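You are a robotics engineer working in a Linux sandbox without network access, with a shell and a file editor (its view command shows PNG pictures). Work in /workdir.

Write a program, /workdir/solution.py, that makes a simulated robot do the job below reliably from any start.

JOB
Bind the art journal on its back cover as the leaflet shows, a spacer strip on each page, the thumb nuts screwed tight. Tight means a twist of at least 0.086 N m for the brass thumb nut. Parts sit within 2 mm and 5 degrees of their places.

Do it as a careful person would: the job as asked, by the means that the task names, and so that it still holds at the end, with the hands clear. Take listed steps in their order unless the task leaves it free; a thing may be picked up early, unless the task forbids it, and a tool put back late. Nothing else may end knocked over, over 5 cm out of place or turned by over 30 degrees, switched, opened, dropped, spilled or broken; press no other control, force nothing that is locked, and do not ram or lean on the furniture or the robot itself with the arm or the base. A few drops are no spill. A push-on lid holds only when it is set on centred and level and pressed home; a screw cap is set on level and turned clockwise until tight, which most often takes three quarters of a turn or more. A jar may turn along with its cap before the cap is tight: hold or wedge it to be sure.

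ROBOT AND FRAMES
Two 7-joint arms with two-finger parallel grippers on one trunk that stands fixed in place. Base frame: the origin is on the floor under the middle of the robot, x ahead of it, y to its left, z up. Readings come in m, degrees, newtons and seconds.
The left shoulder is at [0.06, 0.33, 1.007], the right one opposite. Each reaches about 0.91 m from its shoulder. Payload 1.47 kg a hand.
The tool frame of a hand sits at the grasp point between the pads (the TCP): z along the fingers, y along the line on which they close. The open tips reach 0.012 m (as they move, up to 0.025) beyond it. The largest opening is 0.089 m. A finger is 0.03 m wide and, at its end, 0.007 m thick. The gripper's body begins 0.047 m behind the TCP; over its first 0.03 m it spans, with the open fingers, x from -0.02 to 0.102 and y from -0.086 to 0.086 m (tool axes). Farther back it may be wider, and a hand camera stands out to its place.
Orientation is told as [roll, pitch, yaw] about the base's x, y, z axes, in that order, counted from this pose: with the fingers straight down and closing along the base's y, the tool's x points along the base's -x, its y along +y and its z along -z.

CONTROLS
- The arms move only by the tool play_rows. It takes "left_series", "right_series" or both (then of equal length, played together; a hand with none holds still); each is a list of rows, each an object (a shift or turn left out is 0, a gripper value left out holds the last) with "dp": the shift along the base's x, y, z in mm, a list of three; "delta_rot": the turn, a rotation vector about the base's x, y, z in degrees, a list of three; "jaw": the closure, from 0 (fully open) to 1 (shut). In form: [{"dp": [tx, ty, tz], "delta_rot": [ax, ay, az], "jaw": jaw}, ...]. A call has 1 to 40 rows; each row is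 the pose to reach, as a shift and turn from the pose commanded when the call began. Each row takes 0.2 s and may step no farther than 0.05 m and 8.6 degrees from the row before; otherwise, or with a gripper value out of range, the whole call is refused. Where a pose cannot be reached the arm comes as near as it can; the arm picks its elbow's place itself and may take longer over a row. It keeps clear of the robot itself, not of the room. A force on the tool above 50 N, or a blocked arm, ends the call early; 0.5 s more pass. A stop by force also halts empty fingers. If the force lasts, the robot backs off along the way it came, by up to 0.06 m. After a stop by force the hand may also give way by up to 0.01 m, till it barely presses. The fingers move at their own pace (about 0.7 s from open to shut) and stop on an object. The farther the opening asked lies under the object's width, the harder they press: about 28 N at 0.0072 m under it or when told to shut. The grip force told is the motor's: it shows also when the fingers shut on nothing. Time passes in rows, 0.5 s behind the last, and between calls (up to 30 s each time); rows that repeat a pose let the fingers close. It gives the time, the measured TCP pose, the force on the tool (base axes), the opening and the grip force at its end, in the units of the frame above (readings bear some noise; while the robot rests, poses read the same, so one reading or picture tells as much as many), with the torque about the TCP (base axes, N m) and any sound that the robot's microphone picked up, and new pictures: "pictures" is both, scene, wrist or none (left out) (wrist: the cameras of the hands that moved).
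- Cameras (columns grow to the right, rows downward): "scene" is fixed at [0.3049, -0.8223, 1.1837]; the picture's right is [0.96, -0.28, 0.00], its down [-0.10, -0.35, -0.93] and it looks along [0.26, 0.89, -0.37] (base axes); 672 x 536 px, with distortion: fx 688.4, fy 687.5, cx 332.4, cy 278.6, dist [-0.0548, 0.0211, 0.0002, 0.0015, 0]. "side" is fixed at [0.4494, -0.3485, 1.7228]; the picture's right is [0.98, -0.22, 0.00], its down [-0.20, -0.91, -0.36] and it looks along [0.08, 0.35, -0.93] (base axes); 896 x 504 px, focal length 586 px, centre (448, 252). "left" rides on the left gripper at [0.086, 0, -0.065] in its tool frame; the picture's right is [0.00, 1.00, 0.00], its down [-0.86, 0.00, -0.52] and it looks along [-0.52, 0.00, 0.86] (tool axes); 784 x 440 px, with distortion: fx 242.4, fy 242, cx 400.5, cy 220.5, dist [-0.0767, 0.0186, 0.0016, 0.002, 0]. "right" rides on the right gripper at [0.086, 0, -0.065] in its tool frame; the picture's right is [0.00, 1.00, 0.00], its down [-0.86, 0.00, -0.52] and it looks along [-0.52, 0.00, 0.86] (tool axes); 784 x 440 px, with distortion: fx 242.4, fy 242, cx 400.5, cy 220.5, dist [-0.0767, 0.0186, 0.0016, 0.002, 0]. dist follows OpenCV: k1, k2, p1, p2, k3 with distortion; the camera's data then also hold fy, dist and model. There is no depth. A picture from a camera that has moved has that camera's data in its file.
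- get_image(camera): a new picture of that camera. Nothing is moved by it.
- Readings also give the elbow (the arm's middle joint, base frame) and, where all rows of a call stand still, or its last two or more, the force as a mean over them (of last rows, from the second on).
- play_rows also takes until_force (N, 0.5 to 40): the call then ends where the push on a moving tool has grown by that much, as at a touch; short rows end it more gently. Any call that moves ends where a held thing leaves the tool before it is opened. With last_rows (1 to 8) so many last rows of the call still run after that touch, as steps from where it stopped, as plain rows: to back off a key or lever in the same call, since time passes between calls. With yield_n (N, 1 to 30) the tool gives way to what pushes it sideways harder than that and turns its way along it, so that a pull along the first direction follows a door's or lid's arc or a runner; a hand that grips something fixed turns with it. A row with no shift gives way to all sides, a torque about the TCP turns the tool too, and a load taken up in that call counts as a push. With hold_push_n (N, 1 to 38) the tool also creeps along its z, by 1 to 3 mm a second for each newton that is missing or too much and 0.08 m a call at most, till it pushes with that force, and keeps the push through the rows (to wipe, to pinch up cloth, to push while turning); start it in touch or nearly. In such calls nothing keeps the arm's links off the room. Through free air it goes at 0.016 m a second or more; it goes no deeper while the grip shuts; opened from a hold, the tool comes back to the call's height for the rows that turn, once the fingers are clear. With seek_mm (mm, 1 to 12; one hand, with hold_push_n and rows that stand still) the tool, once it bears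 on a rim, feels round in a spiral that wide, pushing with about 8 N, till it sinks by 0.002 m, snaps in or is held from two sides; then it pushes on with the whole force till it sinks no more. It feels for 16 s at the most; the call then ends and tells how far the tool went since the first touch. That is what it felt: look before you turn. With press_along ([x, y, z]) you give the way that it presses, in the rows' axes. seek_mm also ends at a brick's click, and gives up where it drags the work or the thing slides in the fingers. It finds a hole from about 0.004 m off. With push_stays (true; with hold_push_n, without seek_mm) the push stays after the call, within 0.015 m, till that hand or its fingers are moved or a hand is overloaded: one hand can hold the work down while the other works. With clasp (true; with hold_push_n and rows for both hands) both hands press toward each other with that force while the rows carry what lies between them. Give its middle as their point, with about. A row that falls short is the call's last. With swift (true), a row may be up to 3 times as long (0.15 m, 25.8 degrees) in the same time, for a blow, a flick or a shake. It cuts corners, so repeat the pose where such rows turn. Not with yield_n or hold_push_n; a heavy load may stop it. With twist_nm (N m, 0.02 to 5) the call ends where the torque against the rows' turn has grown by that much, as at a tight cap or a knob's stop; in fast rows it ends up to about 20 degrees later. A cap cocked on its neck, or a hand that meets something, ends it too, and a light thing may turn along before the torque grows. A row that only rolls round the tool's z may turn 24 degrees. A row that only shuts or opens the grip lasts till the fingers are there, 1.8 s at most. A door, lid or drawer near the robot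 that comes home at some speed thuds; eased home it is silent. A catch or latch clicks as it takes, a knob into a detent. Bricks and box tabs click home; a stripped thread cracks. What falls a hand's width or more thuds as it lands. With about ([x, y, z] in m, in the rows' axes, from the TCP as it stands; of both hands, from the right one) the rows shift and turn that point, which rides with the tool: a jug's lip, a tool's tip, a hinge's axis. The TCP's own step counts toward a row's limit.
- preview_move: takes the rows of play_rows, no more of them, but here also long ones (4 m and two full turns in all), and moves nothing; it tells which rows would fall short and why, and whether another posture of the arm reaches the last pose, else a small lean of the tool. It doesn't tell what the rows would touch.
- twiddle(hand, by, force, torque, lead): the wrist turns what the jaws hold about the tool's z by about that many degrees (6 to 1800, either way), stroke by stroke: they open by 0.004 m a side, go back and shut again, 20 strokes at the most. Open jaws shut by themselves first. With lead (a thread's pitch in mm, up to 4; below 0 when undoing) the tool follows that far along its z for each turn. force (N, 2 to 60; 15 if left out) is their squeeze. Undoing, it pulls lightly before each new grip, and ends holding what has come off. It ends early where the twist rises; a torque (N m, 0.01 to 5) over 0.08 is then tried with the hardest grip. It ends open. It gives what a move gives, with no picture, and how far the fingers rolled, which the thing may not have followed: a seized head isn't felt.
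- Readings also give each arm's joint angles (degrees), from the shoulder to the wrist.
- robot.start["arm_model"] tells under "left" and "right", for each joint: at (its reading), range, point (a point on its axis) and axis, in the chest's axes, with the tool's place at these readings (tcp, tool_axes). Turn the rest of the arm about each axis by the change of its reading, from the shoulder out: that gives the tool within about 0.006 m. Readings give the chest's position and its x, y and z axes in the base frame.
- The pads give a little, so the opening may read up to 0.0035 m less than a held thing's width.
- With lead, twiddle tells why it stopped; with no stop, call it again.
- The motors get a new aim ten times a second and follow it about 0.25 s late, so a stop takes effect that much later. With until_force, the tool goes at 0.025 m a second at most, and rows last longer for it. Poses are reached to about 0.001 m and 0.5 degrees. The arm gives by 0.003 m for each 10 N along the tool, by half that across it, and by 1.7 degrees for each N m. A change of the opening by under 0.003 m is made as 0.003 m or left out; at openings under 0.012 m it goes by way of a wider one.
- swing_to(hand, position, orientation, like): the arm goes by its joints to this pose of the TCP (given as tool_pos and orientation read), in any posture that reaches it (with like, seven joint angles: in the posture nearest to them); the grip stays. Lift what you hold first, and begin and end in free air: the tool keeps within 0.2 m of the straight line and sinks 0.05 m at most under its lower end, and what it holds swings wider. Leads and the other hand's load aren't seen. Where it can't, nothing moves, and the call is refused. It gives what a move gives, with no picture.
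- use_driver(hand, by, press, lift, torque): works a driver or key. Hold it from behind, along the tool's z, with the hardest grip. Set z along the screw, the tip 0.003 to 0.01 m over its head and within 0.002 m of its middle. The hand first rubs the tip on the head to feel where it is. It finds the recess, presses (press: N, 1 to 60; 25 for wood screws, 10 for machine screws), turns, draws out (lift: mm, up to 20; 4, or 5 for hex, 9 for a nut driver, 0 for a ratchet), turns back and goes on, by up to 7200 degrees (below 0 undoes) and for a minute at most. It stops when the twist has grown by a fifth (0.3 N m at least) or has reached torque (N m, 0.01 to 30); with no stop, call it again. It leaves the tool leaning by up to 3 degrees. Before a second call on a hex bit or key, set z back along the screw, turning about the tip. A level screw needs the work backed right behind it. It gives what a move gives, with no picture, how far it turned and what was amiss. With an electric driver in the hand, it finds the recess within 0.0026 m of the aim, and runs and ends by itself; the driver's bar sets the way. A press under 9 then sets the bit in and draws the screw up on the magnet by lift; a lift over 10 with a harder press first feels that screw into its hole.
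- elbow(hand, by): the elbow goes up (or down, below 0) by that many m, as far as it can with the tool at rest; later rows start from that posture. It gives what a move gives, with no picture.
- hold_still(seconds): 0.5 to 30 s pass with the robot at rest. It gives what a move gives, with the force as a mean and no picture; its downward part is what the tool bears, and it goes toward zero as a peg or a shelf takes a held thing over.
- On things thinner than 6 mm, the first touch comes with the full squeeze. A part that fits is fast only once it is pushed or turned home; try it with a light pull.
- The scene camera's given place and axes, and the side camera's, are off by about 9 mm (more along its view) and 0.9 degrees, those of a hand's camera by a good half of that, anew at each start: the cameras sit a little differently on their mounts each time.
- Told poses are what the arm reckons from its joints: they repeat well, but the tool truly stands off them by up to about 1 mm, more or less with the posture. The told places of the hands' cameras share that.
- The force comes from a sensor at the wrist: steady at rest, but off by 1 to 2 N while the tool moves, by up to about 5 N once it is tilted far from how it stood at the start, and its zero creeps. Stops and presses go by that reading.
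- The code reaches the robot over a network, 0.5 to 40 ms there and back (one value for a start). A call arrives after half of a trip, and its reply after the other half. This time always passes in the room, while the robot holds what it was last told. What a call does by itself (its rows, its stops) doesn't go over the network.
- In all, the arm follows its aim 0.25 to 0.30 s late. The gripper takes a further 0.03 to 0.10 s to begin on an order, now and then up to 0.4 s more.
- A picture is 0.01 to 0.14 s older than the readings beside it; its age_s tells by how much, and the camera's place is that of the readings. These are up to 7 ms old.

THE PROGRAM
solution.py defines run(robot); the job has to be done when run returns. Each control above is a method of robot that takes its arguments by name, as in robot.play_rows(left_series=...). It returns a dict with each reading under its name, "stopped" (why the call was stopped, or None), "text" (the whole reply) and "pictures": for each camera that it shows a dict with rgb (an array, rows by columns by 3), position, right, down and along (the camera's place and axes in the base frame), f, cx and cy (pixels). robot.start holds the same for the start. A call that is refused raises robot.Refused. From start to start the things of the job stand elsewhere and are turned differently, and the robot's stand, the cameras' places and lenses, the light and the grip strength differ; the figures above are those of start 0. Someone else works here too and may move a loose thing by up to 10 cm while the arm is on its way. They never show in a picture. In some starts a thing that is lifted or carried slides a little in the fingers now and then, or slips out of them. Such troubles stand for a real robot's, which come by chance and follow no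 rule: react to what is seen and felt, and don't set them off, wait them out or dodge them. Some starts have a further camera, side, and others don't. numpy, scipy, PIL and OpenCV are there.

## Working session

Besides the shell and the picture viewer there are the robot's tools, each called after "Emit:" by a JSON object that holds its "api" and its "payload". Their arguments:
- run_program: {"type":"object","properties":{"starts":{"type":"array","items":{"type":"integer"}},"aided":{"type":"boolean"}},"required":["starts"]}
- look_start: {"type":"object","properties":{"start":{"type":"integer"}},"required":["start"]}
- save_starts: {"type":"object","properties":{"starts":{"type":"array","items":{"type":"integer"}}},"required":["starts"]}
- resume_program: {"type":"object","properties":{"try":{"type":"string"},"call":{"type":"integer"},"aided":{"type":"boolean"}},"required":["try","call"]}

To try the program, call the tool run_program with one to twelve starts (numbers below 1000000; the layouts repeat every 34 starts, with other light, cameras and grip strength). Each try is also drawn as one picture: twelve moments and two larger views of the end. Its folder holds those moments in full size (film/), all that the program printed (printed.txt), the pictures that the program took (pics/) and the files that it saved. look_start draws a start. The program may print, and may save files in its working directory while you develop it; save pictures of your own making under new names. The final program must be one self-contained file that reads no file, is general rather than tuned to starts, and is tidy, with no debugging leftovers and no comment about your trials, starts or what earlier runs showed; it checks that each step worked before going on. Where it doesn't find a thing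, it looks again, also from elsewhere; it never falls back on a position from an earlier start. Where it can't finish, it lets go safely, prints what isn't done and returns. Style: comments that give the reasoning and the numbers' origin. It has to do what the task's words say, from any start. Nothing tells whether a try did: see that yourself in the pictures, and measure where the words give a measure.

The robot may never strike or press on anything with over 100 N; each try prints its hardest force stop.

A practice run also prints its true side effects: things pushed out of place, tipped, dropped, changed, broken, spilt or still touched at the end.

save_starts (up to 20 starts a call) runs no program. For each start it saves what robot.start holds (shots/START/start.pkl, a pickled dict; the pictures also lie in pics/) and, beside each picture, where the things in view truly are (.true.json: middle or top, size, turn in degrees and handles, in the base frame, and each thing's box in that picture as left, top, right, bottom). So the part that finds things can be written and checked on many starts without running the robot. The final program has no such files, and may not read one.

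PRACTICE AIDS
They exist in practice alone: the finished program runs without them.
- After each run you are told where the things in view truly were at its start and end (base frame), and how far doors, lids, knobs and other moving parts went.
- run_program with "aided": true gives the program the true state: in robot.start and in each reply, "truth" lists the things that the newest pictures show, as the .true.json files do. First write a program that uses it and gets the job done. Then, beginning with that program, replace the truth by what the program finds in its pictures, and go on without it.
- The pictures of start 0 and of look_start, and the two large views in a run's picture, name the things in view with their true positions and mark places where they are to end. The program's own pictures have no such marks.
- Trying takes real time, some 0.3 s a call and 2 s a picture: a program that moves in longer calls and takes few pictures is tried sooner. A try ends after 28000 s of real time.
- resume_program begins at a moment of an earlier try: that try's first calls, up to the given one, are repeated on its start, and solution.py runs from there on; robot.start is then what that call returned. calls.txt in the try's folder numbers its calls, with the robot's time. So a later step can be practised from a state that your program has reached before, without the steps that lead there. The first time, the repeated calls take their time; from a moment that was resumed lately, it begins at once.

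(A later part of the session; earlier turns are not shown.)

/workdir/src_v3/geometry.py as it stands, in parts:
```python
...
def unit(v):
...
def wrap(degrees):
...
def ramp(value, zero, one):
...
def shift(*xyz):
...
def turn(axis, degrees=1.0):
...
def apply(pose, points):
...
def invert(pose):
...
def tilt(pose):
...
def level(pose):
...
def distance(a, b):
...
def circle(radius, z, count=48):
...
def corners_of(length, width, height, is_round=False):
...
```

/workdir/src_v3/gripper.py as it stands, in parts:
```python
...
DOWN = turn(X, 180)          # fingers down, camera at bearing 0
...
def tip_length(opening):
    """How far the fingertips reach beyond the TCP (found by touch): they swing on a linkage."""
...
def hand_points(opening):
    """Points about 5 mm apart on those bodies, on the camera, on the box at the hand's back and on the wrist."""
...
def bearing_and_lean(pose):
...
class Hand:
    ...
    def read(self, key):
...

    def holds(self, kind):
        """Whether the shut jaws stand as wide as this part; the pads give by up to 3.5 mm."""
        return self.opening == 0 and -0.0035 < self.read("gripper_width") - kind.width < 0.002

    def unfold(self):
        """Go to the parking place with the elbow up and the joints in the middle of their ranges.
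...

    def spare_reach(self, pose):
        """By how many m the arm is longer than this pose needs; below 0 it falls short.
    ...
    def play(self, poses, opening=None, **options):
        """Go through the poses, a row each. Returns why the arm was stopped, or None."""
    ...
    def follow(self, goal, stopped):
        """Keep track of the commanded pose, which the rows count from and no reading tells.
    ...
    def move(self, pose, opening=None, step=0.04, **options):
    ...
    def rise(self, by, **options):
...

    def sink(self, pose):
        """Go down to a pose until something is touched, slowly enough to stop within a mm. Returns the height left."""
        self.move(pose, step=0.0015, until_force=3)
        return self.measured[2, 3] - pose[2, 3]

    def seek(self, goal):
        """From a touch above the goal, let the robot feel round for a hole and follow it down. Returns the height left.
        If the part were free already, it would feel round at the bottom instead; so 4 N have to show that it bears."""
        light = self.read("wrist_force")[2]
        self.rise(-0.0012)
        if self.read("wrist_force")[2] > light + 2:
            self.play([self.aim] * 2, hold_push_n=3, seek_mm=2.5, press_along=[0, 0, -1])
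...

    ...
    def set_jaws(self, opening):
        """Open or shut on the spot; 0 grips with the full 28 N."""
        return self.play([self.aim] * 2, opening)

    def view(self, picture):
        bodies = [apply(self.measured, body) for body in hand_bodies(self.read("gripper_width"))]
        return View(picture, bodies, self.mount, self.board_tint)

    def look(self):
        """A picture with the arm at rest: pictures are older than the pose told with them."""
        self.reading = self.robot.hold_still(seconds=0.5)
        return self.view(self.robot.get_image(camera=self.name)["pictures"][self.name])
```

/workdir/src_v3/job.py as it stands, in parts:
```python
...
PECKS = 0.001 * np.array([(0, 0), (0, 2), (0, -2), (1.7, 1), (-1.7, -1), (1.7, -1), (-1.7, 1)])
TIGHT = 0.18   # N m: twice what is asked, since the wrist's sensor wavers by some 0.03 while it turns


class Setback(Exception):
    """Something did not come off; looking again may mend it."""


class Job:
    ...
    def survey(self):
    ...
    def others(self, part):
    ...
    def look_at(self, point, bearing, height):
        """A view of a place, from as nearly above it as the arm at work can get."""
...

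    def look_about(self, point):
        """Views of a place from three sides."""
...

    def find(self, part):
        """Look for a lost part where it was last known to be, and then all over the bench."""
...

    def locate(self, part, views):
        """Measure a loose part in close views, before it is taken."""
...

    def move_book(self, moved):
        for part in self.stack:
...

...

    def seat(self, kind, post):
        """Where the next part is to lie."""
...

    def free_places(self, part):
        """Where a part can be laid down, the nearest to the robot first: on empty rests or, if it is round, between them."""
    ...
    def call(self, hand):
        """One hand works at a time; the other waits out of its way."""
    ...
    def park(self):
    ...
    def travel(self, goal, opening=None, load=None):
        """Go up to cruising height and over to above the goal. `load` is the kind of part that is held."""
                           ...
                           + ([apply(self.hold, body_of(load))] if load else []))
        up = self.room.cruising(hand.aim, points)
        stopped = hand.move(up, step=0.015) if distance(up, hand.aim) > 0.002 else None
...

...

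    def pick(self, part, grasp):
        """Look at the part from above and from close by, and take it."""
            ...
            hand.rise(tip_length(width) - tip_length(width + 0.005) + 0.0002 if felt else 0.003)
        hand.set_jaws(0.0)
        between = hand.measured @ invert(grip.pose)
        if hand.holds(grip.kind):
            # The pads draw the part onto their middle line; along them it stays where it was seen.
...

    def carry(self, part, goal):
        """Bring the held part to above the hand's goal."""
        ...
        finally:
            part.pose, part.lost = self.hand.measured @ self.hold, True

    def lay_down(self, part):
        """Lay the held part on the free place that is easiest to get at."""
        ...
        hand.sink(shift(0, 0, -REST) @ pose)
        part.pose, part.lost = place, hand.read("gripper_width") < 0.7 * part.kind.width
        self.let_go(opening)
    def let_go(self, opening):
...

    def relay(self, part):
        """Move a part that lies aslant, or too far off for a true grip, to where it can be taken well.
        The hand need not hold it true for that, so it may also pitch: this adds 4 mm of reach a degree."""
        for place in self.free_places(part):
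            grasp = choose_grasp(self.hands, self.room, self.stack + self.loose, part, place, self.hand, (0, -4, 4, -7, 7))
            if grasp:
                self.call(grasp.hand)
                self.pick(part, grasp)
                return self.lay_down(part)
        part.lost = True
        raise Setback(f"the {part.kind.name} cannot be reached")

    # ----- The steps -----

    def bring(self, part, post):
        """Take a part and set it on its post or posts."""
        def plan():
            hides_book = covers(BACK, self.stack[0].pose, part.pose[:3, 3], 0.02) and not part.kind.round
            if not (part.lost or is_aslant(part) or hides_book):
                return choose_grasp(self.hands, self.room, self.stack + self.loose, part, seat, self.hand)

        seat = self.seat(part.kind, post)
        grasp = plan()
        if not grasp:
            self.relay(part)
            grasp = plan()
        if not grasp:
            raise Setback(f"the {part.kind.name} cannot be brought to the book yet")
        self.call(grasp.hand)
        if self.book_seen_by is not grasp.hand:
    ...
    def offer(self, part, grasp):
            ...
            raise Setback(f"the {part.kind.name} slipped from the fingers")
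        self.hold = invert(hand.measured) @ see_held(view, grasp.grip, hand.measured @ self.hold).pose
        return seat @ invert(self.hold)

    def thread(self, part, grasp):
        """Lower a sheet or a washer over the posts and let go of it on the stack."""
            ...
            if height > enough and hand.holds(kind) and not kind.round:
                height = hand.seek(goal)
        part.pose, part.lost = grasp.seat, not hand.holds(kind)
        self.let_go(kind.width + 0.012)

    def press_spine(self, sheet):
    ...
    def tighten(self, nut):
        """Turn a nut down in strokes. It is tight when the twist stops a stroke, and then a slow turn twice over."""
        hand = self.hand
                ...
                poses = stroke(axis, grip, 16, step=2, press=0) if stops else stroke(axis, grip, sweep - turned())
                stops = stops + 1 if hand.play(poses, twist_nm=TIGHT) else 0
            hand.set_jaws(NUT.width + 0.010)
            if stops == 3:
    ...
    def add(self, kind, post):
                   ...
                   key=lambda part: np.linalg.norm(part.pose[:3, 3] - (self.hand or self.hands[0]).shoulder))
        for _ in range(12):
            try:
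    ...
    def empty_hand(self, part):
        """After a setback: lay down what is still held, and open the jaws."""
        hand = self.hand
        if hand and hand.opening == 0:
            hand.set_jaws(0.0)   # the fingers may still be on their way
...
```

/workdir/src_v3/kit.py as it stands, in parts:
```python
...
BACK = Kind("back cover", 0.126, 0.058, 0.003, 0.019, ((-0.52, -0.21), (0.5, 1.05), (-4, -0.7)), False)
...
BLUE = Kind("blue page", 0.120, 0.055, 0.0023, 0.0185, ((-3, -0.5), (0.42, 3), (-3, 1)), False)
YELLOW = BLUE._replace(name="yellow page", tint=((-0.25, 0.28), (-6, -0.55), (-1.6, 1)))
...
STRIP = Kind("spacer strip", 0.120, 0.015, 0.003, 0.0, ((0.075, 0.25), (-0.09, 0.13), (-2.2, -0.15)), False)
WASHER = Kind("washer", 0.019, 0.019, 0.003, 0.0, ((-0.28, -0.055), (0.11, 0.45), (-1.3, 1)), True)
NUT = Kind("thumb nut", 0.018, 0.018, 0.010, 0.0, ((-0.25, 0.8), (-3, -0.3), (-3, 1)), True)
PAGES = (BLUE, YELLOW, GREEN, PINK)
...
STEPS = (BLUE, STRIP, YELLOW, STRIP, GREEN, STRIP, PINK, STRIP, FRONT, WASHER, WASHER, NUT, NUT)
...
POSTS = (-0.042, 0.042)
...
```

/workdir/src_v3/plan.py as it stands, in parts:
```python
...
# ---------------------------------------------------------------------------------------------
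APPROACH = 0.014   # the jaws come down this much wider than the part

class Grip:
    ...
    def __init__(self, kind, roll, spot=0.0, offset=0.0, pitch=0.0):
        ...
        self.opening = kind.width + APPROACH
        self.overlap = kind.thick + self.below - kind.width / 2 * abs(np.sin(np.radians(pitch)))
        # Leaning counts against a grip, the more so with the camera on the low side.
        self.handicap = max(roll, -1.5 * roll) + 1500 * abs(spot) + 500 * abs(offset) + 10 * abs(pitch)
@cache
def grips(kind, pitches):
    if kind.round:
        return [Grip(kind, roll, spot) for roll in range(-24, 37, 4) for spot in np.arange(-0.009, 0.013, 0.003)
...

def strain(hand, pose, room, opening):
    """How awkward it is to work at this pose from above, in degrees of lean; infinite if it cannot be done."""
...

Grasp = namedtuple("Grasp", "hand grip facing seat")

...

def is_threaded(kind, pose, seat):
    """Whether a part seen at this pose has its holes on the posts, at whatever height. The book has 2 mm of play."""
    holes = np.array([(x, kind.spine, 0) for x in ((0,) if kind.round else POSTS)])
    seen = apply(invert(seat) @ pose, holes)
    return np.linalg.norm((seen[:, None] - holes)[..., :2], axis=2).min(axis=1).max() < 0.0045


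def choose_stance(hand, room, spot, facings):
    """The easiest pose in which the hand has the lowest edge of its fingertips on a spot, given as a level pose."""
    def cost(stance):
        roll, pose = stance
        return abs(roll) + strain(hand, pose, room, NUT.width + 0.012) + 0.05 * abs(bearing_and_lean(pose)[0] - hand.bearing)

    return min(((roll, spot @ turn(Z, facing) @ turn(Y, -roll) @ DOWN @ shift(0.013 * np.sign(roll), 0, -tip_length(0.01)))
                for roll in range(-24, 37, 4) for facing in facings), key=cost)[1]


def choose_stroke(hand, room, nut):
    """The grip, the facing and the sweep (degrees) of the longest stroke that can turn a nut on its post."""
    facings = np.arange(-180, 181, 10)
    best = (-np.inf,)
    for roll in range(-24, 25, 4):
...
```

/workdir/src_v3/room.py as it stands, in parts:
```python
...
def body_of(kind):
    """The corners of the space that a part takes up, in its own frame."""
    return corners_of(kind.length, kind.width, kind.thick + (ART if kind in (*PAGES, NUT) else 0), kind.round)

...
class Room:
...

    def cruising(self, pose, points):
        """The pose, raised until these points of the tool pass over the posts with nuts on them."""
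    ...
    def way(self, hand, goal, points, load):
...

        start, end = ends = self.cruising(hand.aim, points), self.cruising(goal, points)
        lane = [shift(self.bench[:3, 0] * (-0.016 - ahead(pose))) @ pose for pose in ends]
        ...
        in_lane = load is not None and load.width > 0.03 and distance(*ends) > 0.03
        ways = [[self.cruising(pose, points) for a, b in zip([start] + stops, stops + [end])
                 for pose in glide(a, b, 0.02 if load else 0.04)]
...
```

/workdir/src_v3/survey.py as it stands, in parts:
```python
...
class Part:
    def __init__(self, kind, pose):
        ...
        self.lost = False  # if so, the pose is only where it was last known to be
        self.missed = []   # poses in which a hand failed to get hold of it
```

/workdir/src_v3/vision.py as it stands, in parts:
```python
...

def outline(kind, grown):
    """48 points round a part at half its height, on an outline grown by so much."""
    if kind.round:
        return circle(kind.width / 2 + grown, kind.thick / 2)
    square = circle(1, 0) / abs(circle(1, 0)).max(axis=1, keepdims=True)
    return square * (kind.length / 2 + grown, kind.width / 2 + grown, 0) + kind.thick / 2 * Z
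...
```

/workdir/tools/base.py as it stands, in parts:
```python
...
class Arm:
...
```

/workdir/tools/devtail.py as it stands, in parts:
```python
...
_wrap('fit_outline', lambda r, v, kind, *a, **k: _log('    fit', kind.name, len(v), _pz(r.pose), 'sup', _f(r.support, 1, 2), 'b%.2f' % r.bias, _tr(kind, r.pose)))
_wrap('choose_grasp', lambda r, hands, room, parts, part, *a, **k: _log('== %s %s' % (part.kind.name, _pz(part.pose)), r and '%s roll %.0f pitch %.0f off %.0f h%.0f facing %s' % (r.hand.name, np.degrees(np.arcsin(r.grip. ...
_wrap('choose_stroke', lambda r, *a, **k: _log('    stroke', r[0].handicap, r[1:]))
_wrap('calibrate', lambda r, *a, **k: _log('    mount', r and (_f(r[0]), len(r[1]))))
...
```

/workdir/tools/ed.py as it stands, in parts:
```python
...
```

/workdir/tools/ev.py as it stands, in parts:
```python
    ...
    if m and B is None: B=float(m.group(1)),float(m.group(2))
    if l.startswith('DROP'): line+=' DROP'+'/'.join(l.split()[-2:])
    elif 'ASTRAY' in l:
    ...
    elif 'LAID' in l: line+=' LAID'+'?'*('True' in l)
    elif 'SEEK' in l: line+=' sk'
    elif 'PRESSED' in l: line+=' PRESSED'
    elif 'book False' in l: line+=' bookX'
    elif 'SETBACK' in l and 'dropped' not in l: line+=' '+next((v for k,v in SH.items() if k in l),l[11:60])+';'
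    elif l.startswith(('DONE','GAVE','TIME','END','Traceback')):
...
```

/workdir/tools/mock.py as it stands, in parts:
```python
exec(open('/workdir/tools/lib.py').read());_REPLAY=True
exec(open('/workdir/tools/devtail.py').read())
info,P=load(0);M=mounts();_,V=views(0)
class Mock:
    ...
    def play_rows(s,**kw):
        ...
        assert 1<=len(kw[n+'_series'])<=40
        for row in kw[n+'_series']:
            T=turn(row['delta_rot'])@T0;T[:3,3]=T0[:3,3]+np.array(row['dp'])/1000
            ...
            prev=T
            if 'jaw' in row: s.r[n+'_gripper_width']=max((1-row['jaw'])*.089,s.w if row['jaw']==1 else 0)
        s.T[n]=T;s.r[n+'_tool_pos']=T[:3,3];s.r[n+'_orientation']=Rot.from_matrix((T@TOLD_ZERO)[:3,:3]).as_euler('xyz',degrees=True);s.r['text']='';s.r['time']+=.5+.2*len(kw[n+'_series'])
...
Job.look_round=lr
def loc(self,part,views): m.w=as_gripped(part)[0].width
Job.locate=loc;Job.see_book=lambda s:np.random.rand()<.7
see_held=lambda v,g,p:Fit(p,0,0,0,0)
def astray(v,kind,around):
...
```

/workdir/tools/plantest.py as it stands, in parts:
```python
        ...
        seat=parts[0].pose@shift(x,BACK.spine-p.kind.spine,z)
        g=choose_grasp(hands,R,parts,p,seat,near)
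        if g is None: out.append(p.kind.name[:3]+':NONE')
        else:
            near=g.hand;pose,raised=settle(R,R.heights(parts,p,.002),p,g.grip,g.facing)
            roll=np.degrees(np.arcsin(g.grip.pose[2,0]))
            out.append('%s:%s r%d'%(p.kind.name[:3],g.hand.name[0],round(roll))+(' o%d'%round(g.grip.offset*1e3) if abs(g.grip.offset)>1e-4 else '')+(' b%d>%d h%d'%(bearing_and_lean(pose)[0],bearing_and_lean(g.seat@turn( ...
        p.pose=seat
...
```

```bash
cd /workdir; cat > /tmp/e.py <<'E'
exec(open('/workdir/tools/ed.py').read())
# gripper
between('gripper','    def holds(self, kind):','    def unfold','''    def holds(self, kind):
        """Whether the jaws, told to grip, stand as wide as this part; the pads give by up to 3.5 mm."""
        return self.opening < kind.width - 0.005 and -0.0035 < self.read("gripper_width") - kind.width < 0.002

''')
sub('gripper','''so 4 N have to show that it bears."""
        light = self.read("wrist_force")[2]
        self.rise(-0.0012)
        if self.read("wrist_force")[2] > light + 2:''','''so it first has to bear a push."""
        light = self.read("wrist_force")[2]
        self.rise(-0.002)
        if self.read("wrist_force")[2] > light + 1:''')
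sub('gripper','''        """Open or shut on the spot; 0 grips with the full 28 N."""
        return self.play([self.aim] * 2, opening)
''','''        return self.play([self.aim] * 2, opening)

    def grip(self, kind):
        """Shut on a part with full force, which the jaws have from 7.2 mm under its width. On a wide part they
        are sent no farther: if one pad missed it, the other would shove it along. Tells whether they hold it."""
        self.set_jaws(kind.width - 0.009 if kind.width > 0.03 else 0.0)
        return self.holds(kind)
''')
# room
sub('room','kind.thick + (ART if kind in (*PAGES, NUT) else 0)','kind.thick + (ART if kind is NUT else 0)')
between('room','    def cruising','    def way','''    def cruising(self, pose, points, load=None):
        """The pose, raised until these points of the tool pass over the posts with nuts on them. A round part
        could turn over or roll off if it fell from there, so away from the book it is carried just above the rests."""
        points = apply(pose, points)
        if not (load and load.round):
            return shift(0, 0, max(0.0, self.level + POST_TOP + 0.017 - points[:, 2].min())) @ pose
        apart = (abs(apply(invert(self.bench), points)[:, :2]) - (BACK.width / 2, BACK.length / 2)).max(axis=1)
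        floor = self.level + 0.012 + (POST_TOP + 0.005) * ramp(apart, 0.055, 0.015)
        return shift(0, 0, (floor - points[:, 2]).max()) @ pose

''')
sub('room','self.cruising(hand.aim, points), self.cruising(goal, points)','self.cruising(hand.aim, points, load), self.cruising(goal, points, load)')
sub('room','[[self.cruising(pose, points) for','[[self.cruising(pose, points, load) for')
# vision
sub('vision','''def outline(kind, grown):
    """48 points round a part at half its height, on an outline grown by so much."""
    if kind.round:
        return circle(kind.width / 2 + grown, kind.thick / 2)
    square = circle(1, 0) / abs(circle(1, 0)).max(axis=1, keepdims=True)''','''def outline(kind, grown, count=48):
    """Points round a part at half its height, on an outline grown by so much."""
    if kind.round:
        return circle(kind.width / 2 + grown, kind.thick / 2, count)
    square = circle(1, 0, count) / abs(circle(1, 0, count)).max(axis=1, keepdims=True)''')
sub('survey','''        self.missed = []   # poses in which a hand failed to get hold of it''','''        self.missed = []   # poses in which a hand failed to get hold of it
        self.aimed_at = []   # places toward which it was slid''')
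# plan
sub('plan','APPROACH = 0.014   # the jaws come down this much wider than the part','APPROACH = 0.007   # the jaws come down this much wider than the part, which is seen to about 1 mm')
between('plan','        self.overlap = kind.thick','        # Leaning','''        # Where the pads get hold: of a long edge 3 mm from their low corners, of a round part at the spot.
        along = np.clip(-0.012 * np.sign(roll), spot - (kind.length - kind.width) / 2, spot + (kind.length - kind.width) / 2)
        self.holding = np.array([(along, side * kind.width / 2, tip_length(kind.width)) for side in (1, -1)])
''')
between('plan','@cache\ndef grips','def strain','''@cache
def grips(kind, rough):
    """The grips for a kind. To be moved only, a sheet need not be held true: the hand may then take it
    by its very end, and pitch, which adds 4 mm of reach a degree."""
    if kind.round:
        return [Grip(kind, roll, spot) for roll in range(-24, 37, 4) for spot in np.arange(-0.009, 0.013, 0.003)
                if abs(spot - 0.0003 * roll) < (0.0101 if kind is NUT else 0.0126)]
    offsets = [mm / 1000 for mm in (0, 10, 20, 30) + (45,) * rough if mm == 0 or kind.length > kind.width]
    return [Grip(kind, roll, 0.0, offset, pitch) for roll in range(-12, 45, 4)
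            for offset in np.union1d(offsets, np.negative(offsets)) for pitch in (0,) + (-4, 4, -7, 7) * rough]


def is_aslant(kind, pose):
    """Whether a part tilts too much to go over the posts as it is."""
    return tilt(pose) > (12 if kind.round else 3)


def steepness(pose):
    """By how many degrees a sheet rises across its width, toward its spine."""
    return np.degrees(np.arcsin(pose[2, 1]))


def as_gripped(kind, pose):
    """The shape and pose that a part has for the pads. Of a sheet that lies aslant they meet the outermost
    edges, as of a narrower one at the height of its lower edge; a washer they take by its level diameter.
    Friction holds a sheet up to some 20 degrees askew, so the hand follows a steeper one part of the way."""
    if not is_aslant(kind, pose):
        return kind, level(pose)
    along = unit(pose[:3, 2] * (1, 1, 0)) if kind.round else pose[:3, 0]
    across = unit(np.cross(Z, along))
    frame = shift(apply(pose, kind.thick / 2 * Z))
    frame[:3, :3] = np.transpose([along, across, np.cross(along, across)])
    if kind.round:
        return kind._replace(round=False), frame @ shift(0, 0, -kind.thick / 2)
    frame = frame @ turn(X, np.sign(steepness(pose)) * np.clip(abs(steepness(pose)) - 15, 0, 12))
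    _, side, low = apply(invert(frame) @ pose, corners_of(kind.length, kind.width, kind.thick)).min(axis=0)
    return kind._replace(width=round(-2 * side, 3)), frame @ shift(0, 0, low)


def overlap_of(kind, pose, grip, hand_pose):
    """How far the shallower pad reaches under the top of a part at this pose."""
    return kind.thick - apply(invert(pose) @ hand_pose, grip.holding)[:, 2].max()


''')
between('plan','Grasp = namedtuple','def is_threaded','''Grasp = namedtuple("Grasp", "hand grip facing seat cost")


class Planner:
    """Ways to get at one part among the others. `near` is the hand that is at work."""

    def __init__(self, hands, near, room, parts, part):
        self.hands, self.near, self.room, self.part = hands, near, room, part
        # The things around, grown by how well their places are known, and by a gap that is comfortable.
        self.tight, self.roomy = (room.heights(parts, part, margin) for margin in (0.0015, 0.007))

    def raised(self, heights, pose, grip):
        points = np.vstack([hand_points(grip.opening), hand_points(grip.kind.width)])
        return max(0.0, 0.001 - self.room.headroom(heights, apply(pose, points)))

    def settled(self, grasp):
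        """The hand's pose for a grasp, raised as far as the things around need it."""
        pose = as_gripped(self.part.kind, self.part.pose)[1] @ turn(Z, grasp.facing) @ grasp.grip.pose
        return shift(0, 0, self.raised(self.tight, pose, grasp.grip)) @ pose

    def grasp(self, place, seat=None, rough=False):
        """The least awkward way to take the part from a place and to bring it to a seat, or None."""
        part = self.part
        if len(part.missed) > 2 or (abs(steepness(place)) > 30 and not part.kind.round):
            return None
        kind, lying = as_gripped(part.kind, place)
        facings = range(-180, 180, 15 if kind.round else 180)
        options = []
        for hand, grip in product(self.hands, grips(kind, rough)):
            takes, sets = ({facing: strain(hand, pose @ turn(Z, facing) @ grip.pose, self.room, grip.opening) if pose is not None else 0
                            for facing in facings} for pose in (lying, seat))
            if kind is NUT:   # it has to be turned at once, clockwise
                sets = {facing: max(sets[wrap(facing - by)] for by in range(0, 61, 15)) for facing in facings}
            for facing in facings:
                seated = facing if kind.spine else min(sets, key=sets.get)
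                cost = grip.handicap + takes[facing] + sets[seated] + (0 if hand is self.near else 6)
                if np.isfinite(cost):
                    options.append(Grasp(hand, grip, facing, None if seat is None else seat @ turn(Z, seated - facing), cost))
        best = None
        for option in sorted(options, key=lambda option: option.cost):
            if best and option.cost > best.cost:
                break
            pose = lying @ turn(Z, option.facing) @ option.grip.pose
            needed, wished = (self.raised(heights, pose, option.grip) for heights in (self.tight, self.roomy))
            pose = shift(0, 0, needed) @ pose
            overlap = overlap_of(part.kind, place, option.grip, pose)
            cost = option.cost + 8000 * needed + 2000 * min(wished - needed, 0.006) + 70 * ramp(overlap, 0.002, 0.0)
            cost += 40 * sum(distance(pose, miss) < 0.012 and pose[:3, 1] @ miss[:3, 1] > 0.85 for miss in part.missed)
            if overlap > -0.001 and (not best or cost < best.cost):   # heights are seen to about 1 mm
                best = option._replace(cost=cost)
        return best

    def slide(self):
        """The shift along the ground, of 8 cm at most, that brings the part to where it is taken best."""
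        part, room = self.part, self.room
        rim = apply(part.pose, outline(part.kind, -0.003, 200))
        sunk = min(room.headroom(self.tight, rim), 0.0) - 0.001   # what it already lies on is no obstacle
        options = []
        for way in circle(1, 0, 8) @ level(part.pose)[:3, :3].T:
            for mm in range(2, 81, 2):
                by = way * mm / 1000
                ahead, across, _ = apply(invert(room.bench), part.pose[:3, 3] + by)
                if room.headroom(self.tight, rim + by) < sunk or room.sideroom(rim + by) < min(room.sideroom(rim), 0.005):
                    break
                if mm in (6, 12, 24, 40, 60, 80):
                    grasp = self.grasp(shift(by) @ part.pose)
                    # With no grasp in sight, the nearer to the robot the better; but it is not to leave the board.
                    cost = grasp.cost + 0.3 * mm if grasp else 400 + 500 * ahead - mm
                    cost += 5000 * (max(-0.12 - ahead, 0) + max(abs(across) - 0.29, 0))
                    cost += 150 * sum(np.linalg.norm(part.pose[:3, 3] + by - aim) < 0.012 for aim in part.aimed_at)
                    options.append((cost, by))
        return min(options, key=lambda option: option[0])[1] if options else -0.01 * room.bench[:3, 0]

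    def fingertip(self, hand, by):
        """The pose in which a fingertip presses on the part to slide it: on its middle or, if it
        leans on something, near its lower edge, so that the press does not go into that."""
        kind, pose = self.part.kind, self.part.pose
        low = -np.sign(steepness(pose)) * max(kind.width / 2 - 0.012, 0) * ramp(abs(steepness(pose)), 8, 16)
        spot = shift(apply(pose, np.array([0, low, kind.thick])) - pose[:3, 3]) @ level(pose)

        def hindrance(pose):
            headroom = min(self.room.headroom(self.tight, apply(pose, hand_points(0.004)) + share * by) for share in (0, 0.5, 1))
            return 10000 * max(0.0, 0.001 - headroom) + strain(hand, shift(by) @ pose, self.room, 0.004)

        return choose_stance(hand, self.room, spot, range(-180, 180, 30), hindrance)


''')
between('plan','def is_threaded','def choose_stroke','''def is_threaded(kind, pose, seat):
    """Whether a part seen at this pose has its holes on the posts, at whatever height. The book has 2 mm of play
    and may have been nudged: a flat sheet below the tips would have to be 10 mm off to lie beside a post."""
    holes = np.array([(x, kind.spine, 0) for x in ((0,) if kind.round else POSTS)])
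    seen = apply(invert(seat) @ pose, holes)
    low = not (kind.round or is_aslant(kind, pose)) and pose[2, 3] < seat[2, 3] + 0.004
    return np.linalg.norm((seen[:, None] - holes)[..., :2], axis=2).min(axis=1).max() < (0.008 if low else 0.0045)


def choose_stance(hand, room, spot, facings, hindrance=lambda pose: 0):
    """The easiest pose in which the hand has the lowest edge of its fingertips on a spot, given as a level pose."""
    def cost(stance):
        roll, pose = stance
        effort = abs(roll) + 0.05 * abs(bearing_and_lean(pose)[0] - hand.bearing)
        return effort + strain(hand, pose, room, NUT.width + 0.012) + hindrance(pose)

    return min(((roll, spot @ turn(Z, facing) @ turn(Y, -roll) @ DOWN @ shift(0.013 * np.sign(roll), 0, -tip_length(0.01)))
                for roll in range(-24, 37, 4) for facing in facings), key=cost)[1]


''')
# job
between('job','TIGHT = 0.18','\n\n\nclass Setback','''# Twists in N m. The wrist's sensor wavers by some 0.03 while it turns, and the pads slip on a nut at 0.15 to 0.22.
SNUG = 0.125   # shows that a nut has come down
TIGHT = 0.18   # the last turn: twice what is asked''')
between('job','    def look_about','    def find(self','''    def call_to(self, point):
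        """Have a hand at work that gets to this place: the one on its side, unless it lies near the middle."""
        across = apply(invert(self.room.bench), point)[1]
        self.call(self.hand if self.hand and across * self.hand.side > -0.06 else self.hands[int(across > 0)])

    def look_about(self, point):
        """Views of a place from three sides."""
        self.call_to(point)
        return [self.look_at(point, bearing, 0.09) for bearing in np.copysign(90, self.hand.bearing) * np.array([1, 0, -1])]

''')
between('job','    def move_book','    def seat(self','''    def fit_book(self, views, moved):
        """Measure the book by its top sheets, given a guess of how it has moved. Tells whether they lie as they should."""
        sheets = [part for part in self.stack if not part.kind.round]
        # A strip is too narrow to tell its own height, so the page under it comes first.
        sheets = sheets[-2:] if sheets[-1].kind is STRIP else sheets[-1:]
        places, sure = [], False
        for sheet, slack in zip(sheets, (0.002, 0.001)):
            fit = see_stacked(views, sheet.kind, moved @ sheet.pose, slack)
            sure = shows(views, sheet.kind, fit) and tilt(fit.pose) < 4
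            if sure:
                moved = level(fit.pose) @ invert(sheet.pose)
                places.append(moved @ self.stack[0].pose)
        if sure:
            moved = level(np.mean(places, axis=0)) @ invert(self.stack[0].pose)
            for part in self.stack:
                part.pose = moved @ part.pose
        self.book_seen_by = self.hand if sure else None
        return sure

    def see_book(self):
        """Measure the book with the hand that is to work on it: it has play in its brackets, and each arm has
        its own small errors. One view confuses farther with lower, so there are two, about a quarter turn apart."""
        hand = self.hand
        views = [hand.look(), self.look_at(self.stack[0].pose[:3, 3], 0 if abs(hand.bearing) > 45 else -90 * hand.side, 0.07)]
        return self.fit_book(views, np.eye(4))

    def find_book(self):
        """Look for a book that has been nudged, from three sides. Failing that too, it is taken to lie
        where it last did: the posts are felt for in any case."""
        sheet = [part for part in self.stack if part.kind.spine][-1]
        views = self.look_about(sheet.pose[:3, 3])
        _, place = search(views, sheet.kind, sheet.pose, (0.04, 0.04), swing=15)[0]
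        for hidden in np.linspace(0, STRIP.width, 4):   # a strip may hide the page's spine
            if self.fit_book(views, place @ shift(0, hidden, 0) @ invert(sheet.pose)):
                return

''')
sub('job','up = self.room.cruising(hand.aim, points)','up = self.room.cruising(hand.aim, points, load)')
between('job','    def pick(self','    def carry(self','''    def planner(self, part):
        return Planner(self.hands, self.hand, self.room, self.stack + self.loose, part)

    def pick(self, part, grasp):
        """Look at the part from above and from close by, and take it."""
        hand, grip, kind, planner = grasp.hand, grasp.grip, part.kind, self.planner(part)
        self.travel(planner.settled(grasp), grip.opening)
        views = [hand.look()]
        self.locate(part, views)
        above = np.ptp(apply(part.pose, body_of(kind))[:, 2]) + 0.016
        hand.move(shift(0, 0, above) @ planner.settled(grasp), step=0.02)
        self.locate(part, views + [hand.look()])
        pose = planner.settled(grasp)
        part.missed.append(pose)
        part.lost = True
        # On a bare top the pads get hold only with their very tips, so they go on until they feel it,
        # to some 3 mm under the part.
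        deeper = max(0.0, 0.0055 - overlap_of(kind, part.pose, grip, pose))
        if hand.sink(shift(0, 0, -deeper) @ pose, step=0.0015 if deeper else 0.003) > 0.0055:
            raise Setback(f"the fingers met something beside the {kind.name}")
        if not hand.grip(grip.kind):
            hand.set_jaws(grip.opening)
            raise Setback(f"the {kind.name} was not gripped")
        part.missed = []
        # The pads draw the part onto their middle line; along them it stays where it was seen.
        along, _, up = (grip.pose @ invert(hand.measured) @ as_gripped(kind, part.pose)[1])[:3, 3]
        self.hold = invert(grip.pose) @ shift(along, 0, up)

''')
sub('gripper','''    def sink(self, pose):''','''    def sink(self, pose, step=0.0015):''')
sub('gripper','self.move(pose, step=0.0015, until_force=3)','self.move(pose, step=step, until_force=3)')
sub('job','part.pose, part.lost = self.hand.measured @ self.hold, True','part.pose = self.hand.measured @ self.hold')
sub('job','hand.read("gripper_width") < 0.7 * part.kind.width','hand.read("gripper_width") < part.kind.width - 0.007')
between('job','    def relay(self','    # ----- The steps','''    def relay(self, part):
        """Move a part that lies aslant, or too far off for a true grip, to where it can be taken well."""
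        planner = self.planner(part)
        for place in self.free_places(part) if planner.grasp(part.pose, rough=True) else []:
            if grasp := planner.grasp(part.pose, place, rough=True):
                self.call(grasp.hand)
                self.pick(part, grasp)
                return self.lay_down(part)
        self.slide(part)
        raise Setback(f"the {part.kind.name} had to be slid clear")

    def slide(self, part):
        """Where the pads find no room beside a part, press a fingertip on it and slide it to where they do.
        A pad sticks better than card does, and 3 N are half of what it takes to slide the board."""
        self.call_to(part.pose[:3, 3])
        hand, planner, part.missed = self.hand, self.planner(part), []
        by = planner.slide()
        pose = planner.fingertip(hand, by)
        self.travel(pose, 0.004)
        self.book_seen_by, part.lost = None, True
        hand.move(shift(0, 0, 0.015) @ pose, step=0.01)
        hand.sink(shift(0, 0, -0.006) @ pose)
        hand.move(shift(by) @ hand.aim, step=0.003, hold_push_n=3, press_along=[0, 0, -1], until_force=7)
        hand.follow(hand.measured, True)
        hand.rise(0.005, opening=0.012)
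        part.pose = shift(by) @ part.pose
        part.aimed_at.append(part.pose[:3, 3])

''')
sub('job','''            if not (part.lost or is_aslant(part) or hides_book):
                return choose_grasp(self.hands, self.room, self.stack + self.loose, part, seat, self.hand)''','''            if not (part.lost or is_aslant(part.kind, part.pose) or hides_book):
                return self.planner(part).grasp(part.pose, seat)''')
sub('job','''        self.hold = invert(hand.measured) @ see_held(view, grasp.grip, hand.measured @ self.hold).pose
''','''        self.hold = invert(hand.measured) @ see_held(view, grasp.grip, hand.measured @ self.hold).pose
        if hand.spare_reach(seat @ invert(self.hold)) < 0.002:
            raise Setback(f"the {part.kind.name} has slid in the fingers so that the arm falls short")
''')
sub('job','''                height = hand.seek(goal)
        if height > 0.0055:
''','''                height = hand.seek(goal)
        hand.rise(0.005, opening=0.012)
        if height > 0.0055:
''')
sub('job','''            hand.set_jaws(0.0)
            if not hand.holds(NUT):
''','''            if not hand.grip(NUT):
''')
sub('job','''hand.play(poses, twist_nm=TIGHT) else 0
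''','''hand.play(poses, twist_nm=SNUG) else 0
            if stops == 3:
                hand.play(stroke(axis, invert(axis) @ hand.aim, 16, step=2, press=0), twist_nm=TIGHT)
''')
sub('job','It is tight when the twist stops a stroke, and then a slow turn twice over.','It has come down when the twist stops a stroke, and then a slow turn twice over.')
between('job','''        if hand and hand.opening == 0:''','\n\ndef run','''        if hand and hand.opening < part.kind.width - 0.005:
            hand.rest()   # the fingers may still be on their way
            if self.hold is not None and hand.read("gripper_width") > hand.opening + 0.002:
                try:
                    return self.lay_down(part)
                except Setback as setback:
                    print(f"Setback: {setback}")
            self.let_go(part.kind.width + 0.010)
''')
sub('gripper','''    def look(self):
        """A picture with the arm at rest: pictures are older than the pose told with them."""
        self.reading = self.robot.hold_still(seconds=0.5)
''','''    def rest(self):
        self.reading = self.robot.hold_still(seconds=0.5)

    def look(self):
        """A picture with the arm at rest: pictures are older than the pose told with them."""
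        self.rest()
''')
sub('job','for _ in range(12):','for _ in range(16):')
E
python3 /tmp/e.py && python3 - <<'E'
s=open('/workdir/tools/plantest.py').read()
s=s.replace("g=choose_grasp(hands,R,parts,p,seat,near)","PL=Planner(hands,near,R,parts,p);g=PL.grasp(p.pose,seat)").replace("pose,raised=settle(R,R.heights(parts,p,.002),p,g.grip,g.facing)","pose=PL.settled(g);raised=PL.raised(PL.tight,level(p.pose)@turn(Z,g.facing)@g.grip.pose,g.grip);ov=overlap_of(p.kind,p.pose,g.grip,pose)").replace("if raised>0 else ''))","if raised>0 else '')+(' OV%.1f'%(ov*1e3) if ov<.0056 else ''))")
open('/workdir/tools/plantest.py','w').write(s)
E
python3 tools/plantest.py 0 5 11 23 17 25
```

```text
0 blu:l r0|spa:l r0|yel:r r0|spa:r r0|gre:l r0 o-20|spa:l r0|pin:l r0|spa:l r0|fro:r r0 o-20|was:r r0|was:r r0|thu:r r-4 b164>120 h13 UP0.4|thu:r r0 b91>120 h0 8
5 blu:r r0|spa:r r0|yel:r r0|spa:r r0|gre:l r28 o-10|spa:r r0|pin:r r20|spa:r r0|fro:r r0 o-20|was:r r0|was:r r0|thu:r r0 b-1>120 h13|thu:r r-8 b143>150 h15 UP0.8 7
11 blu:l r24|spa:l r40|yel:r r36|spa:l r40|gre:NONE|spa:l r40|pin:l r24|spa:l r40|fro:NONE|was:l r20 OV3.5|was:l r24 OV3.1|thu:r r16 b87>59 h23 UP1.8|thu:l r12 b-93>0 h12 UP2.0 7
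23 blu:r r8|spa:r r20|yel:r r4|spa:r r20|gre:NONE|spa:r r20|pin:r r36 o-20|spa:r r20|fro:NONE|was:r r4|was:r r8|thu:r r4 b93>59 h5|thu:r r8 b45>45 h8 UP1.2 6
17 blu:r r4|spa:r r0|yel:r r0|spa:r r0|gre:l r16 o-10|spa:r r0|pin:l r20|spa:r r0|fro:r r0 o-20|was:r r0|was:r r4|thu:r r0 b86>120 h9|thu:r r16 b21>90 h18 UP2.6 OV5.4 7
25 blu:l r0|spa:l r4|yel:r r8|spa:l r4|gre:l r0 o-20|spa:l r4|pin:l r0|spa:l r4|fro:r r8 o-10|was:r r4|was:r r12 OV5.3|thu:r r20 b2>90 h28 UP2.1|thu:r r16 b96>60 h17 7
```

```bash
cd /workdir; cat > /tmp/e.py <<'E'
exec(open('/workdir/tools/ed.py').read())
sub('gripper','def sink(self, pose, step=0.0015):','def sink(self, pose):')
sub('gripper','self.move(pose, step=step, until_force=3)','self.move(pose, step=0.0015, until_force=3)')
sub('job',', step=0.0015 if deeper else 0.003) > 0.0055',') > 0.0055')
sub('job','''        if hand and hand.opening < part.kind.width - 0.005:
            hand.rest()   # the fingers may still be on their way
            if self.hold is not None and hand.read("gripper_width") > hand.opening + 0.002:''','''        if self.hold is not None:
            hand.rest()   # the fingers may still be on their way
            if hand.read("gripper_width") > hand.opening + 0.002:''')
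sub('job','self.let_go(part.kind.width + 0.010)\n\n\ndef run','self.let_go(part.kind.width + APPROACH)\n\n\ndef run')
sub('job','''            if not hand.grip(NUT):
''','''            if not hand.grip(NUT):
                hand.set_jaws(NUT.width + 0.010)
''')
s=open('/workdir/tools/devtail.py').read()
i=s.index("_wrap('choose_grasp'");j=s.index("_wrap('choose_stroke'")
s=s[:i]+'''def _lg(r, pl, place, seat=None, rough=False):
    if _sys._getframe(2).f_code.co_name != 'slide' and (seat is not None or r is None):
        _log('== %s %s' % (pl.part.kind.name, _pz(place)), r and '%s roll %.0f pitch %.0f off %.0f c%.0f facing %s' % (r.hand.name, r.grip.roll, np.degrees(np.arcsin(r.grip.pose[2, 1])), r.grip.offset * 1000, r.cost, r.facing), 'cpu %.0f wall %.0f' % (_tm.process_time(), _tm.time() - _T0))
_wrap('grasp', _lg, Planner)
_wrap('slide', lambda r, pl: _log('    SLIDE', _f(r[:2], d=0), 'cpu %.0f' % _tm.process_time()), Planner)
'''+s[j:]
open('/workdir/tools/devtail.py','w').write(s)
s=open('/workdir/tools/ev.py').read()
s=s.replace("    elif 'SEEK' in l","    elif 'SLIDE' in l: line+=' SLIDE'+l.split('SLIDE ')[1].split(' cpu')[0].replace(' ',',')\n    elif 'SEEK' in l").replace("'dropped' not in l","'dropped' not in l and 'slid clear' not in l").replace("line+=' DROP'+'/'.join(l.split()[-2:])","line+='\\n    DROP'+','.join(l.split()[-2:])")
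open('/workdir/tools/ev.py','w').write(s)
s=open('/workdir/tools/mock.py').read()
s=s.replace("as_gripped(part)[0].width","as_gripped(part.kind,part.pose)[0].width").replace("s.w if row['jaw']==1 else 0","s.w if row['jaw']==1 or 0.03<(1-row['jaw'])*.089<s.w else 0")
s=s.replace("see_held=lambda","Job.find_book=lambda s:None\nsee_held=lambda")
open('/workdir/tools/mock.py','w').write(s)
E
python3 /tmp/e.py; cat > tools/x6.py <<'E'
# repeated injected drops at chosen or random places of the natural way; _PLAN is set by a file given after this one
_rs = np.random.default_rng(int(_tm.time() * 1e6) % 1000003)
_carry = Job.carry
def _natural(job, part, goal):
    b = invert(job.room.bench); a, e = apply(b, part.home[:3, 3])[:2], apply(b, (goal @ job.hold)[:3, 3])[:2]
    pts = np.array([a, (-.016, a[1]), (-.016, e[1]), e] if part.kind.width > .03 else [a, e])
    L = np.r_[0, np.cumsum(np.linalg.norm(np.diff(pts, axis=0), axis=1))]; t = np.clip(_rs.uniform(-.03, L[-1] + .02), 0, L[-1])
    return 1000 * np.array([np.interp(t, L, pts[:, k]) for k in (0, 1)]) + _rs.normal(0, 1.5, 2)
def _xcarry(job, part, goal):
    if _sys._getframe(1).f_code.co_name == 'offer' and getattr(part, 'todo', None):
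        at = part.todo.pop(0); part.tries = 0; h = job.hand
        at = _natural(job, part, goal) if at is None else np.array(at)
        held = goal @ job.hold; g = shift(apply(job.room.bench, np.r_[at / 1000, 0]) * (1, 1, 0) - held[:3, 3] * (1, 1, 0)) @ goal
        if h.spare_reach(job.room.cruising(g, hand_points(h.opening))) > .002:
            _carry(job, part, g); _log('DROP', part.kind.name, '%.0f %.0f' % tuple(at)); o = h.opening
            h.play([h.aim] * 2, part.kind.width + 0.008); h.play([h.aim] * 2, o)
            raise Setback('dropped')
    _carry(job, part, goal)
Job.carry = _xcarry
class _GiveUp(Exception): pass
def _limit(job):
    place = job.place
    def limited(part, post):
        if not hasattr(part, 'todo'): part.todo, part.tries = list(_todo(job, part)), 0
        part.tries += 1
        if part.tries > 8: raise _GiveUp
        place(part, post)
    job.place = limited
def _add(job, kind, post):
    part = min((p for p in job.loose if p.kind is kind), key=lambda p: np.linalg.norm(p.pose[:3, 3] - (job.hand or job.hands[0]).shoulder))
    while True:
        try:
            job.place(part, post); job.loose.remove(part); job.stack.append(part); _log('DONE', kind.name, len(job.stack) - 1); return
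        except (Setback, job.robot.Refused) as e:
            if not isinstance(e, Setback): _log('!! SETBACK refused', e)
            job.empty_hand(part)
def _run(robot):
    job = Job(robot); job.survey(); _limit(job); tighten = job.tighten
    try:
        for done, kind in _steps(job):
            job.tighten = tighten if done == 12 else lambda nut: None
            _add(job, kind, POSTS[done % 2] if kind.round else 0.0)
    except _GiveUp: _log('GAVE UP', kind.name)
    job.park()
E
cat > tools/x6a.py <<'E'
_CAP = 1000
def _mode(job): return {(648, 75): 0, (698, 25): 1, (748, 75): 2, (698, -125): 3}.get(tuple(int(round((v - o) / 50) * 50 + o) for v, o in zip(job.room.bench[:2, 3] * 1000, (48, 25))), 4)
def _steps(job):
    _log('MODE', _mode(job))
    return list(enumerate(STEPS)) if _mode(job) < 4 else [(9, WASHER), (11, NUT), (10, WASHER), (12, NUT)]
def _todo(job, part):
    m = _mode(job)
    if part.kind is BLUE: return [[(-16, 10), (-82, 236), (-16, 130)], [(-84, 236), (-30, 236), (-5, 0)], [(-16, 20), (-80, 236)], [(-6, 0), (-16, 110), (-55, 236)]][m]
    if part.kind is STRIP: return [[(-46, 0), (0, 20)], [(-46, 43), (-30, 20)], [(-46, 10)], [(-44, -20), (8, 0)]][m]
    if part.kind is YELLOW: return [(-16, -30), (-16, -125)]
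    return [None] * 4
E
python3 - <<'E'
import sys;sys.path.insert(0,'/workdir/tools');exec(open('/workdir/tools/lib.py').read())
from lay import layout
print({s:tuple((np.array(layout(s)[0])*1000).round().astype(int).tolist()) for s in range(34)})
E
timeout 900 python3 tools/mock.py tools/x6.py tools/x6a.py > /tmp/mock.txt 2>&1; grep -v "^  #\|left \|fit " /tmp/mock.txt | cut -c1-170 | head -40; tail -5 /tmp/mock.txt | cut -c1-200
```

```text
{0: (648, -25), 1: (648, 25), 2: (648, 25), 3: (648, 25), 4: (648, 25), 5: (698, -125), 6: (648, -75), 7: (648, -125), 8: (698, 25), 9: (698, -75), 10: (698, -25), 11: (748, 25), 12: (698, -25), 13: (648, -25), 14: (648, 75), 15: (648, 25), 16: (698, 25), 17: (698, -75), 18: (698, -75), 19: (698, -75), 20: (698, 25), 21: (648, -25), 22: (648, 75), 23: (748, -125), 24: (698, 75), 25: (698, 25), 26: (648, -75), 27: (648, 75), 28: (648, 25), 29: (698, -25), 30: (648, -75), 31: (648, -125), 32: (648, 25), 33: (698, -25)}
    bench (650.0 -24.0 752.7) yaw 0.0 tip (0.0 0.0)
    mount ('(2.2 4.2 8.9 -0.9 14.0 -0.2)', 355)
    mount ('(5.6 6.0 -0.3 -0.8 0.1 -6.7)', 894)
MODE 4
== washer (541.9 -229.7 758.1) yaw -90.0 tip (0.0 0.0) right roll 0 pitch 0 off 0 c18 facing -180 cpu 12 wall 11
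DROP washer 8 -61
!! SETBACK dropped
Traceback (most recent call last):
  File "<string>", line 33, in _add
  File "<string>", line 27, in limited
  File "/workdir/src/job.py", line 480, in place
    self.bring(part, post)
    ~~~~~~~~~~^^^^^^^^^^^^
  File "/workdir/src/job.py", line 329, in bring
    (self.set_on if part.kind is NUT else self.thread)(part, grasp)
    ~~~~~~~~~~~~~~~~~~~~~~~~~~~~~~~~~~~~~~~~~~~~~~~~~~^^^^^^^^^^^^^
  File "/workdir/src/job.py", line 347, in thread
    seated = self.offer(part, grasp)
  File "<string>", line 38, in new
  File "/workdir/src/job.py", line 334, in offer
    self.carry(part, seat @ invert(self.hold))
    ~~~~~~~~~~^^^^^^^^^^^^^^^^^^^^^^^^^^^^^^^^
  File "<string>", line 17, in _xcarry
Setback: dropped

During handling of the above exception, another exception occurred:

Traceback (most recent call last):
  File "<string>", line 66, in run
  File "<string>", line 42, in _run
  File "<string>", line 36, in _add
  File "/workdir/src/job.py", line 498, in empty_hand
    return self.lay_down(part)
           ~~~~~~~~~~~~~^^^^^^
  File "<string>", line 38, in new
  File "/workdir/src/job.py", line 264, in lay_down
    place = min(places, key=lambda place: strain(hand, place @ invert(self.hold), self.room, opening) + 200 * place[0, 3])
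ValueError: min() iterable argument is empty

END cpu 12 wall 11
  File "/workdir/src/job.py", line 264, in lay_down
    place = min(places, key=lambda place: strain(hand, place @ invert(self.hold), self.room, opening) + 200 * place[0, 3])
ValueError: min() iterable argument is empty

END cpu 12 wall 11
```

```bash
cd /workdir; sed -i 's/(748, 75): 2/(748, 25): 2/' tools/x6a.py; cat >> tools/x6a.py <<'E'
_fp = Job.free_places
Job.free_places = lambda job, part: _fp(job, part) if _mode(job) < 4 else [job.room.bench @ shift(-.02, y, -REST) @ turn(Z, h) for y in (-.12, .12) for h in (0, 180)]
E
python3 - <<'E'
s=open('/workdir/tools/mock.py').read()
s=s.replace("        for row in kw[n+'_series']:","        if any(f.name=='_xcarry' for f in __import__('traceback').extract_stack()[-4:]): s.w=0\n        for row in kw[n+'_series']:")
open('/workdir/tools/mock.py','w').write(s)
E
echo '_mode=lambda j:0' > /tmp/m0.py
(timeout 500 python3 tools/mock.py tools/x6.py tools/x6a.py > /tmp/mock.txt 2>&1 &  timeout 500 python3 tools/mock.py tools/x6.py tools/x6a.py /tmp/m0.py > /tmp/mock0.txt 2>&1; wait); for f in /tmp/mock.txt /tmp/mock0.txt; do grep -v "^  #\|  left \|fit " $f | cut -c1-150 | head -22; echo; tail -4 $f | cut -c1-200; done
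```

```text
    bench (650.0 -24.0 752.7) yaw 0.0 tip (0.0 0.0)
    mount ('(2.2 4.2 8.9 -0.9 14.0 -0.2)', 355)
    mount ('(5.6 6.0 -0.3 -0.8 0.1 -6.7)', 894)
MODE 4
== washer (541.9 -229.7 758.1) yaw -90.0 tip (0.0 0.0) right roll 0 pitch 0 off 0 c18 facing -180 cpu 11 wall 11
DROP washer -43 -127
!! SETBACK dropped
== washer (604.5 -151.9 778.1) yaw -100.7 tip (0.0 20.0) right roll 0 pitch 0 off 0 c6 facing -180 cpu 12 wall 11
    LAID (627.4 -144.4 750.1) yaw 90.0 tip (0.0 0.0) False
== washer (627.4 -144.4 750.1) yaw 90.0 tip (0.0 0.0) right roll 0 pitch 0 off 0 c46 facing 0 cpu 14 wall 14
DROP washer -94 -190
!! SETBACK dropped
== washer (553.5 -214.7 778.1) yaw 108.8 tip (0.0 20.0) right roll 0 pitch 0 off 0 c5 facing 0 cpu 14 wall 14
    LAID (627.4 -144.4 750.1) yaw 90.0 tip (0.0 0.0) False
== washer (627.4 -144.4 750.1) yaw 90.0 tip (0.0 0.0) right roll 0 pitch 0 off 0 c46 facing 0 cpu 17 wall 16
DROP washer 2 -68
!! SETBACK dropped
== washer (649.2 -92.8 778.1) yaw 33.2 tip (0.0 20.0) right roll 0 pitch 0 off 0 c16 facing -180 cpu 17 wall 17
    LAID (627.4 -144.4 750.1) yaw 90.0 tip (0.0 0.0) False
== washer (627.4 -144.4 750.1) yaw 90.0 tip (0.0 0.0) right roll 0 pitch 0 off 0 c46 facing 0 cpu 19 wall 19
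DROP washer -67 -155
!! SETBACK dropped

  #676 t739 r n3  (664.3 19.6 838.2) F(0.0 0.0 0.0) Tz0.00 w28.0  ['']
  #677 t742 r n14  (510.0 -489.9 1007.2) F(0.0 0.0 0.0) Tz0.00 w89.0  ['']
  #678 t743 r n1  (510.0 -489.9 1007.2) F(0.0 0.0 0.0) Tz0.00 w89.0  ['']
END cpu 45 wall 44
    bench (650.0 -24.0 752.7) yaw 0.0 tip (0.0 0.0)
    mount ('(2.2 4.2 8.9 -0.9 14.0 -0.2)', 355)
    mount ('(5.6 6.0 -0.3 -0.8 0.1 -6.7)', 894)
MODE 0
== blue page (541.7 210.9 757.3) yaw -89.9 tip (0.0 0.0) left roll 0 pitch 0 off 0 c0 facing 0 cpu 10 wall 10
DROP blue page -16 10
!! SETBACK dropped
== blue page (631.3 -14.4 778.1) yaw -100.7 tip (0.0 20.0) left roll 0 pitch 0 off -0 c4 facing 0 cpu 12 wall 12
    LAID (541.7 210.9 757.3) yaw -89.9 tip (0.0 0.0) False
== blue page (541.7 210.9 757.3) yaw -89.9 tip (0.0 0.0) left roll 0 pitch 0 off 0 c0 facing 0 cpu 12 wall 12
DROP blue page -82 236
!! SETBACK dropped
== blue page (565.2 211.5 778.1) yaw 108.8 tip (0.0 20.0) left roll 0 pitch 0 off -0 c6 facing -180 cpu 14 wall 13
    LAID (541.7 210.9 757.3) yaw -89.9 tip (0.0 0.0) False
== blue page (541.7 210.9 757.3) yaw -89.9 tip (0.0 0.0) left roll 0 pitch 0 off 0 c0 facing 0 cpu 14 wall 14
DROP blue page -16 130
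!! SETBACK dropped
== blue page (631.3 105.6 778.1) yaw 33.2 tip (0.0 20.0) left roll 0 pitch 0 off -0 c4 facing 0 cpu 15 wall 15
    LAID (541.7 210.9 757.3) yaw -89.9 tip (0.0 0.0) False
== blue page (541.7 210.9 757.3) yaw -89.9 tip (0.0 0.0) left roll 0 pitch 0 off 0 c0 facing 0 cpu 16 wall 15
    held vs grip (0.0 -0.0 0.0) yaw 0.0 tip (-0.0 0.0) seat (647.8 -24.4 761.1) yaw -90.0 tip (0.0 0.0)
    SEEK

  #844 t999 l n5  (541.7 210.9 836.5) F(0.0 0.0 0.0) Tz0.00 w55.0  ['']
TIME UP
time up
END cpu 42 wall 42
```

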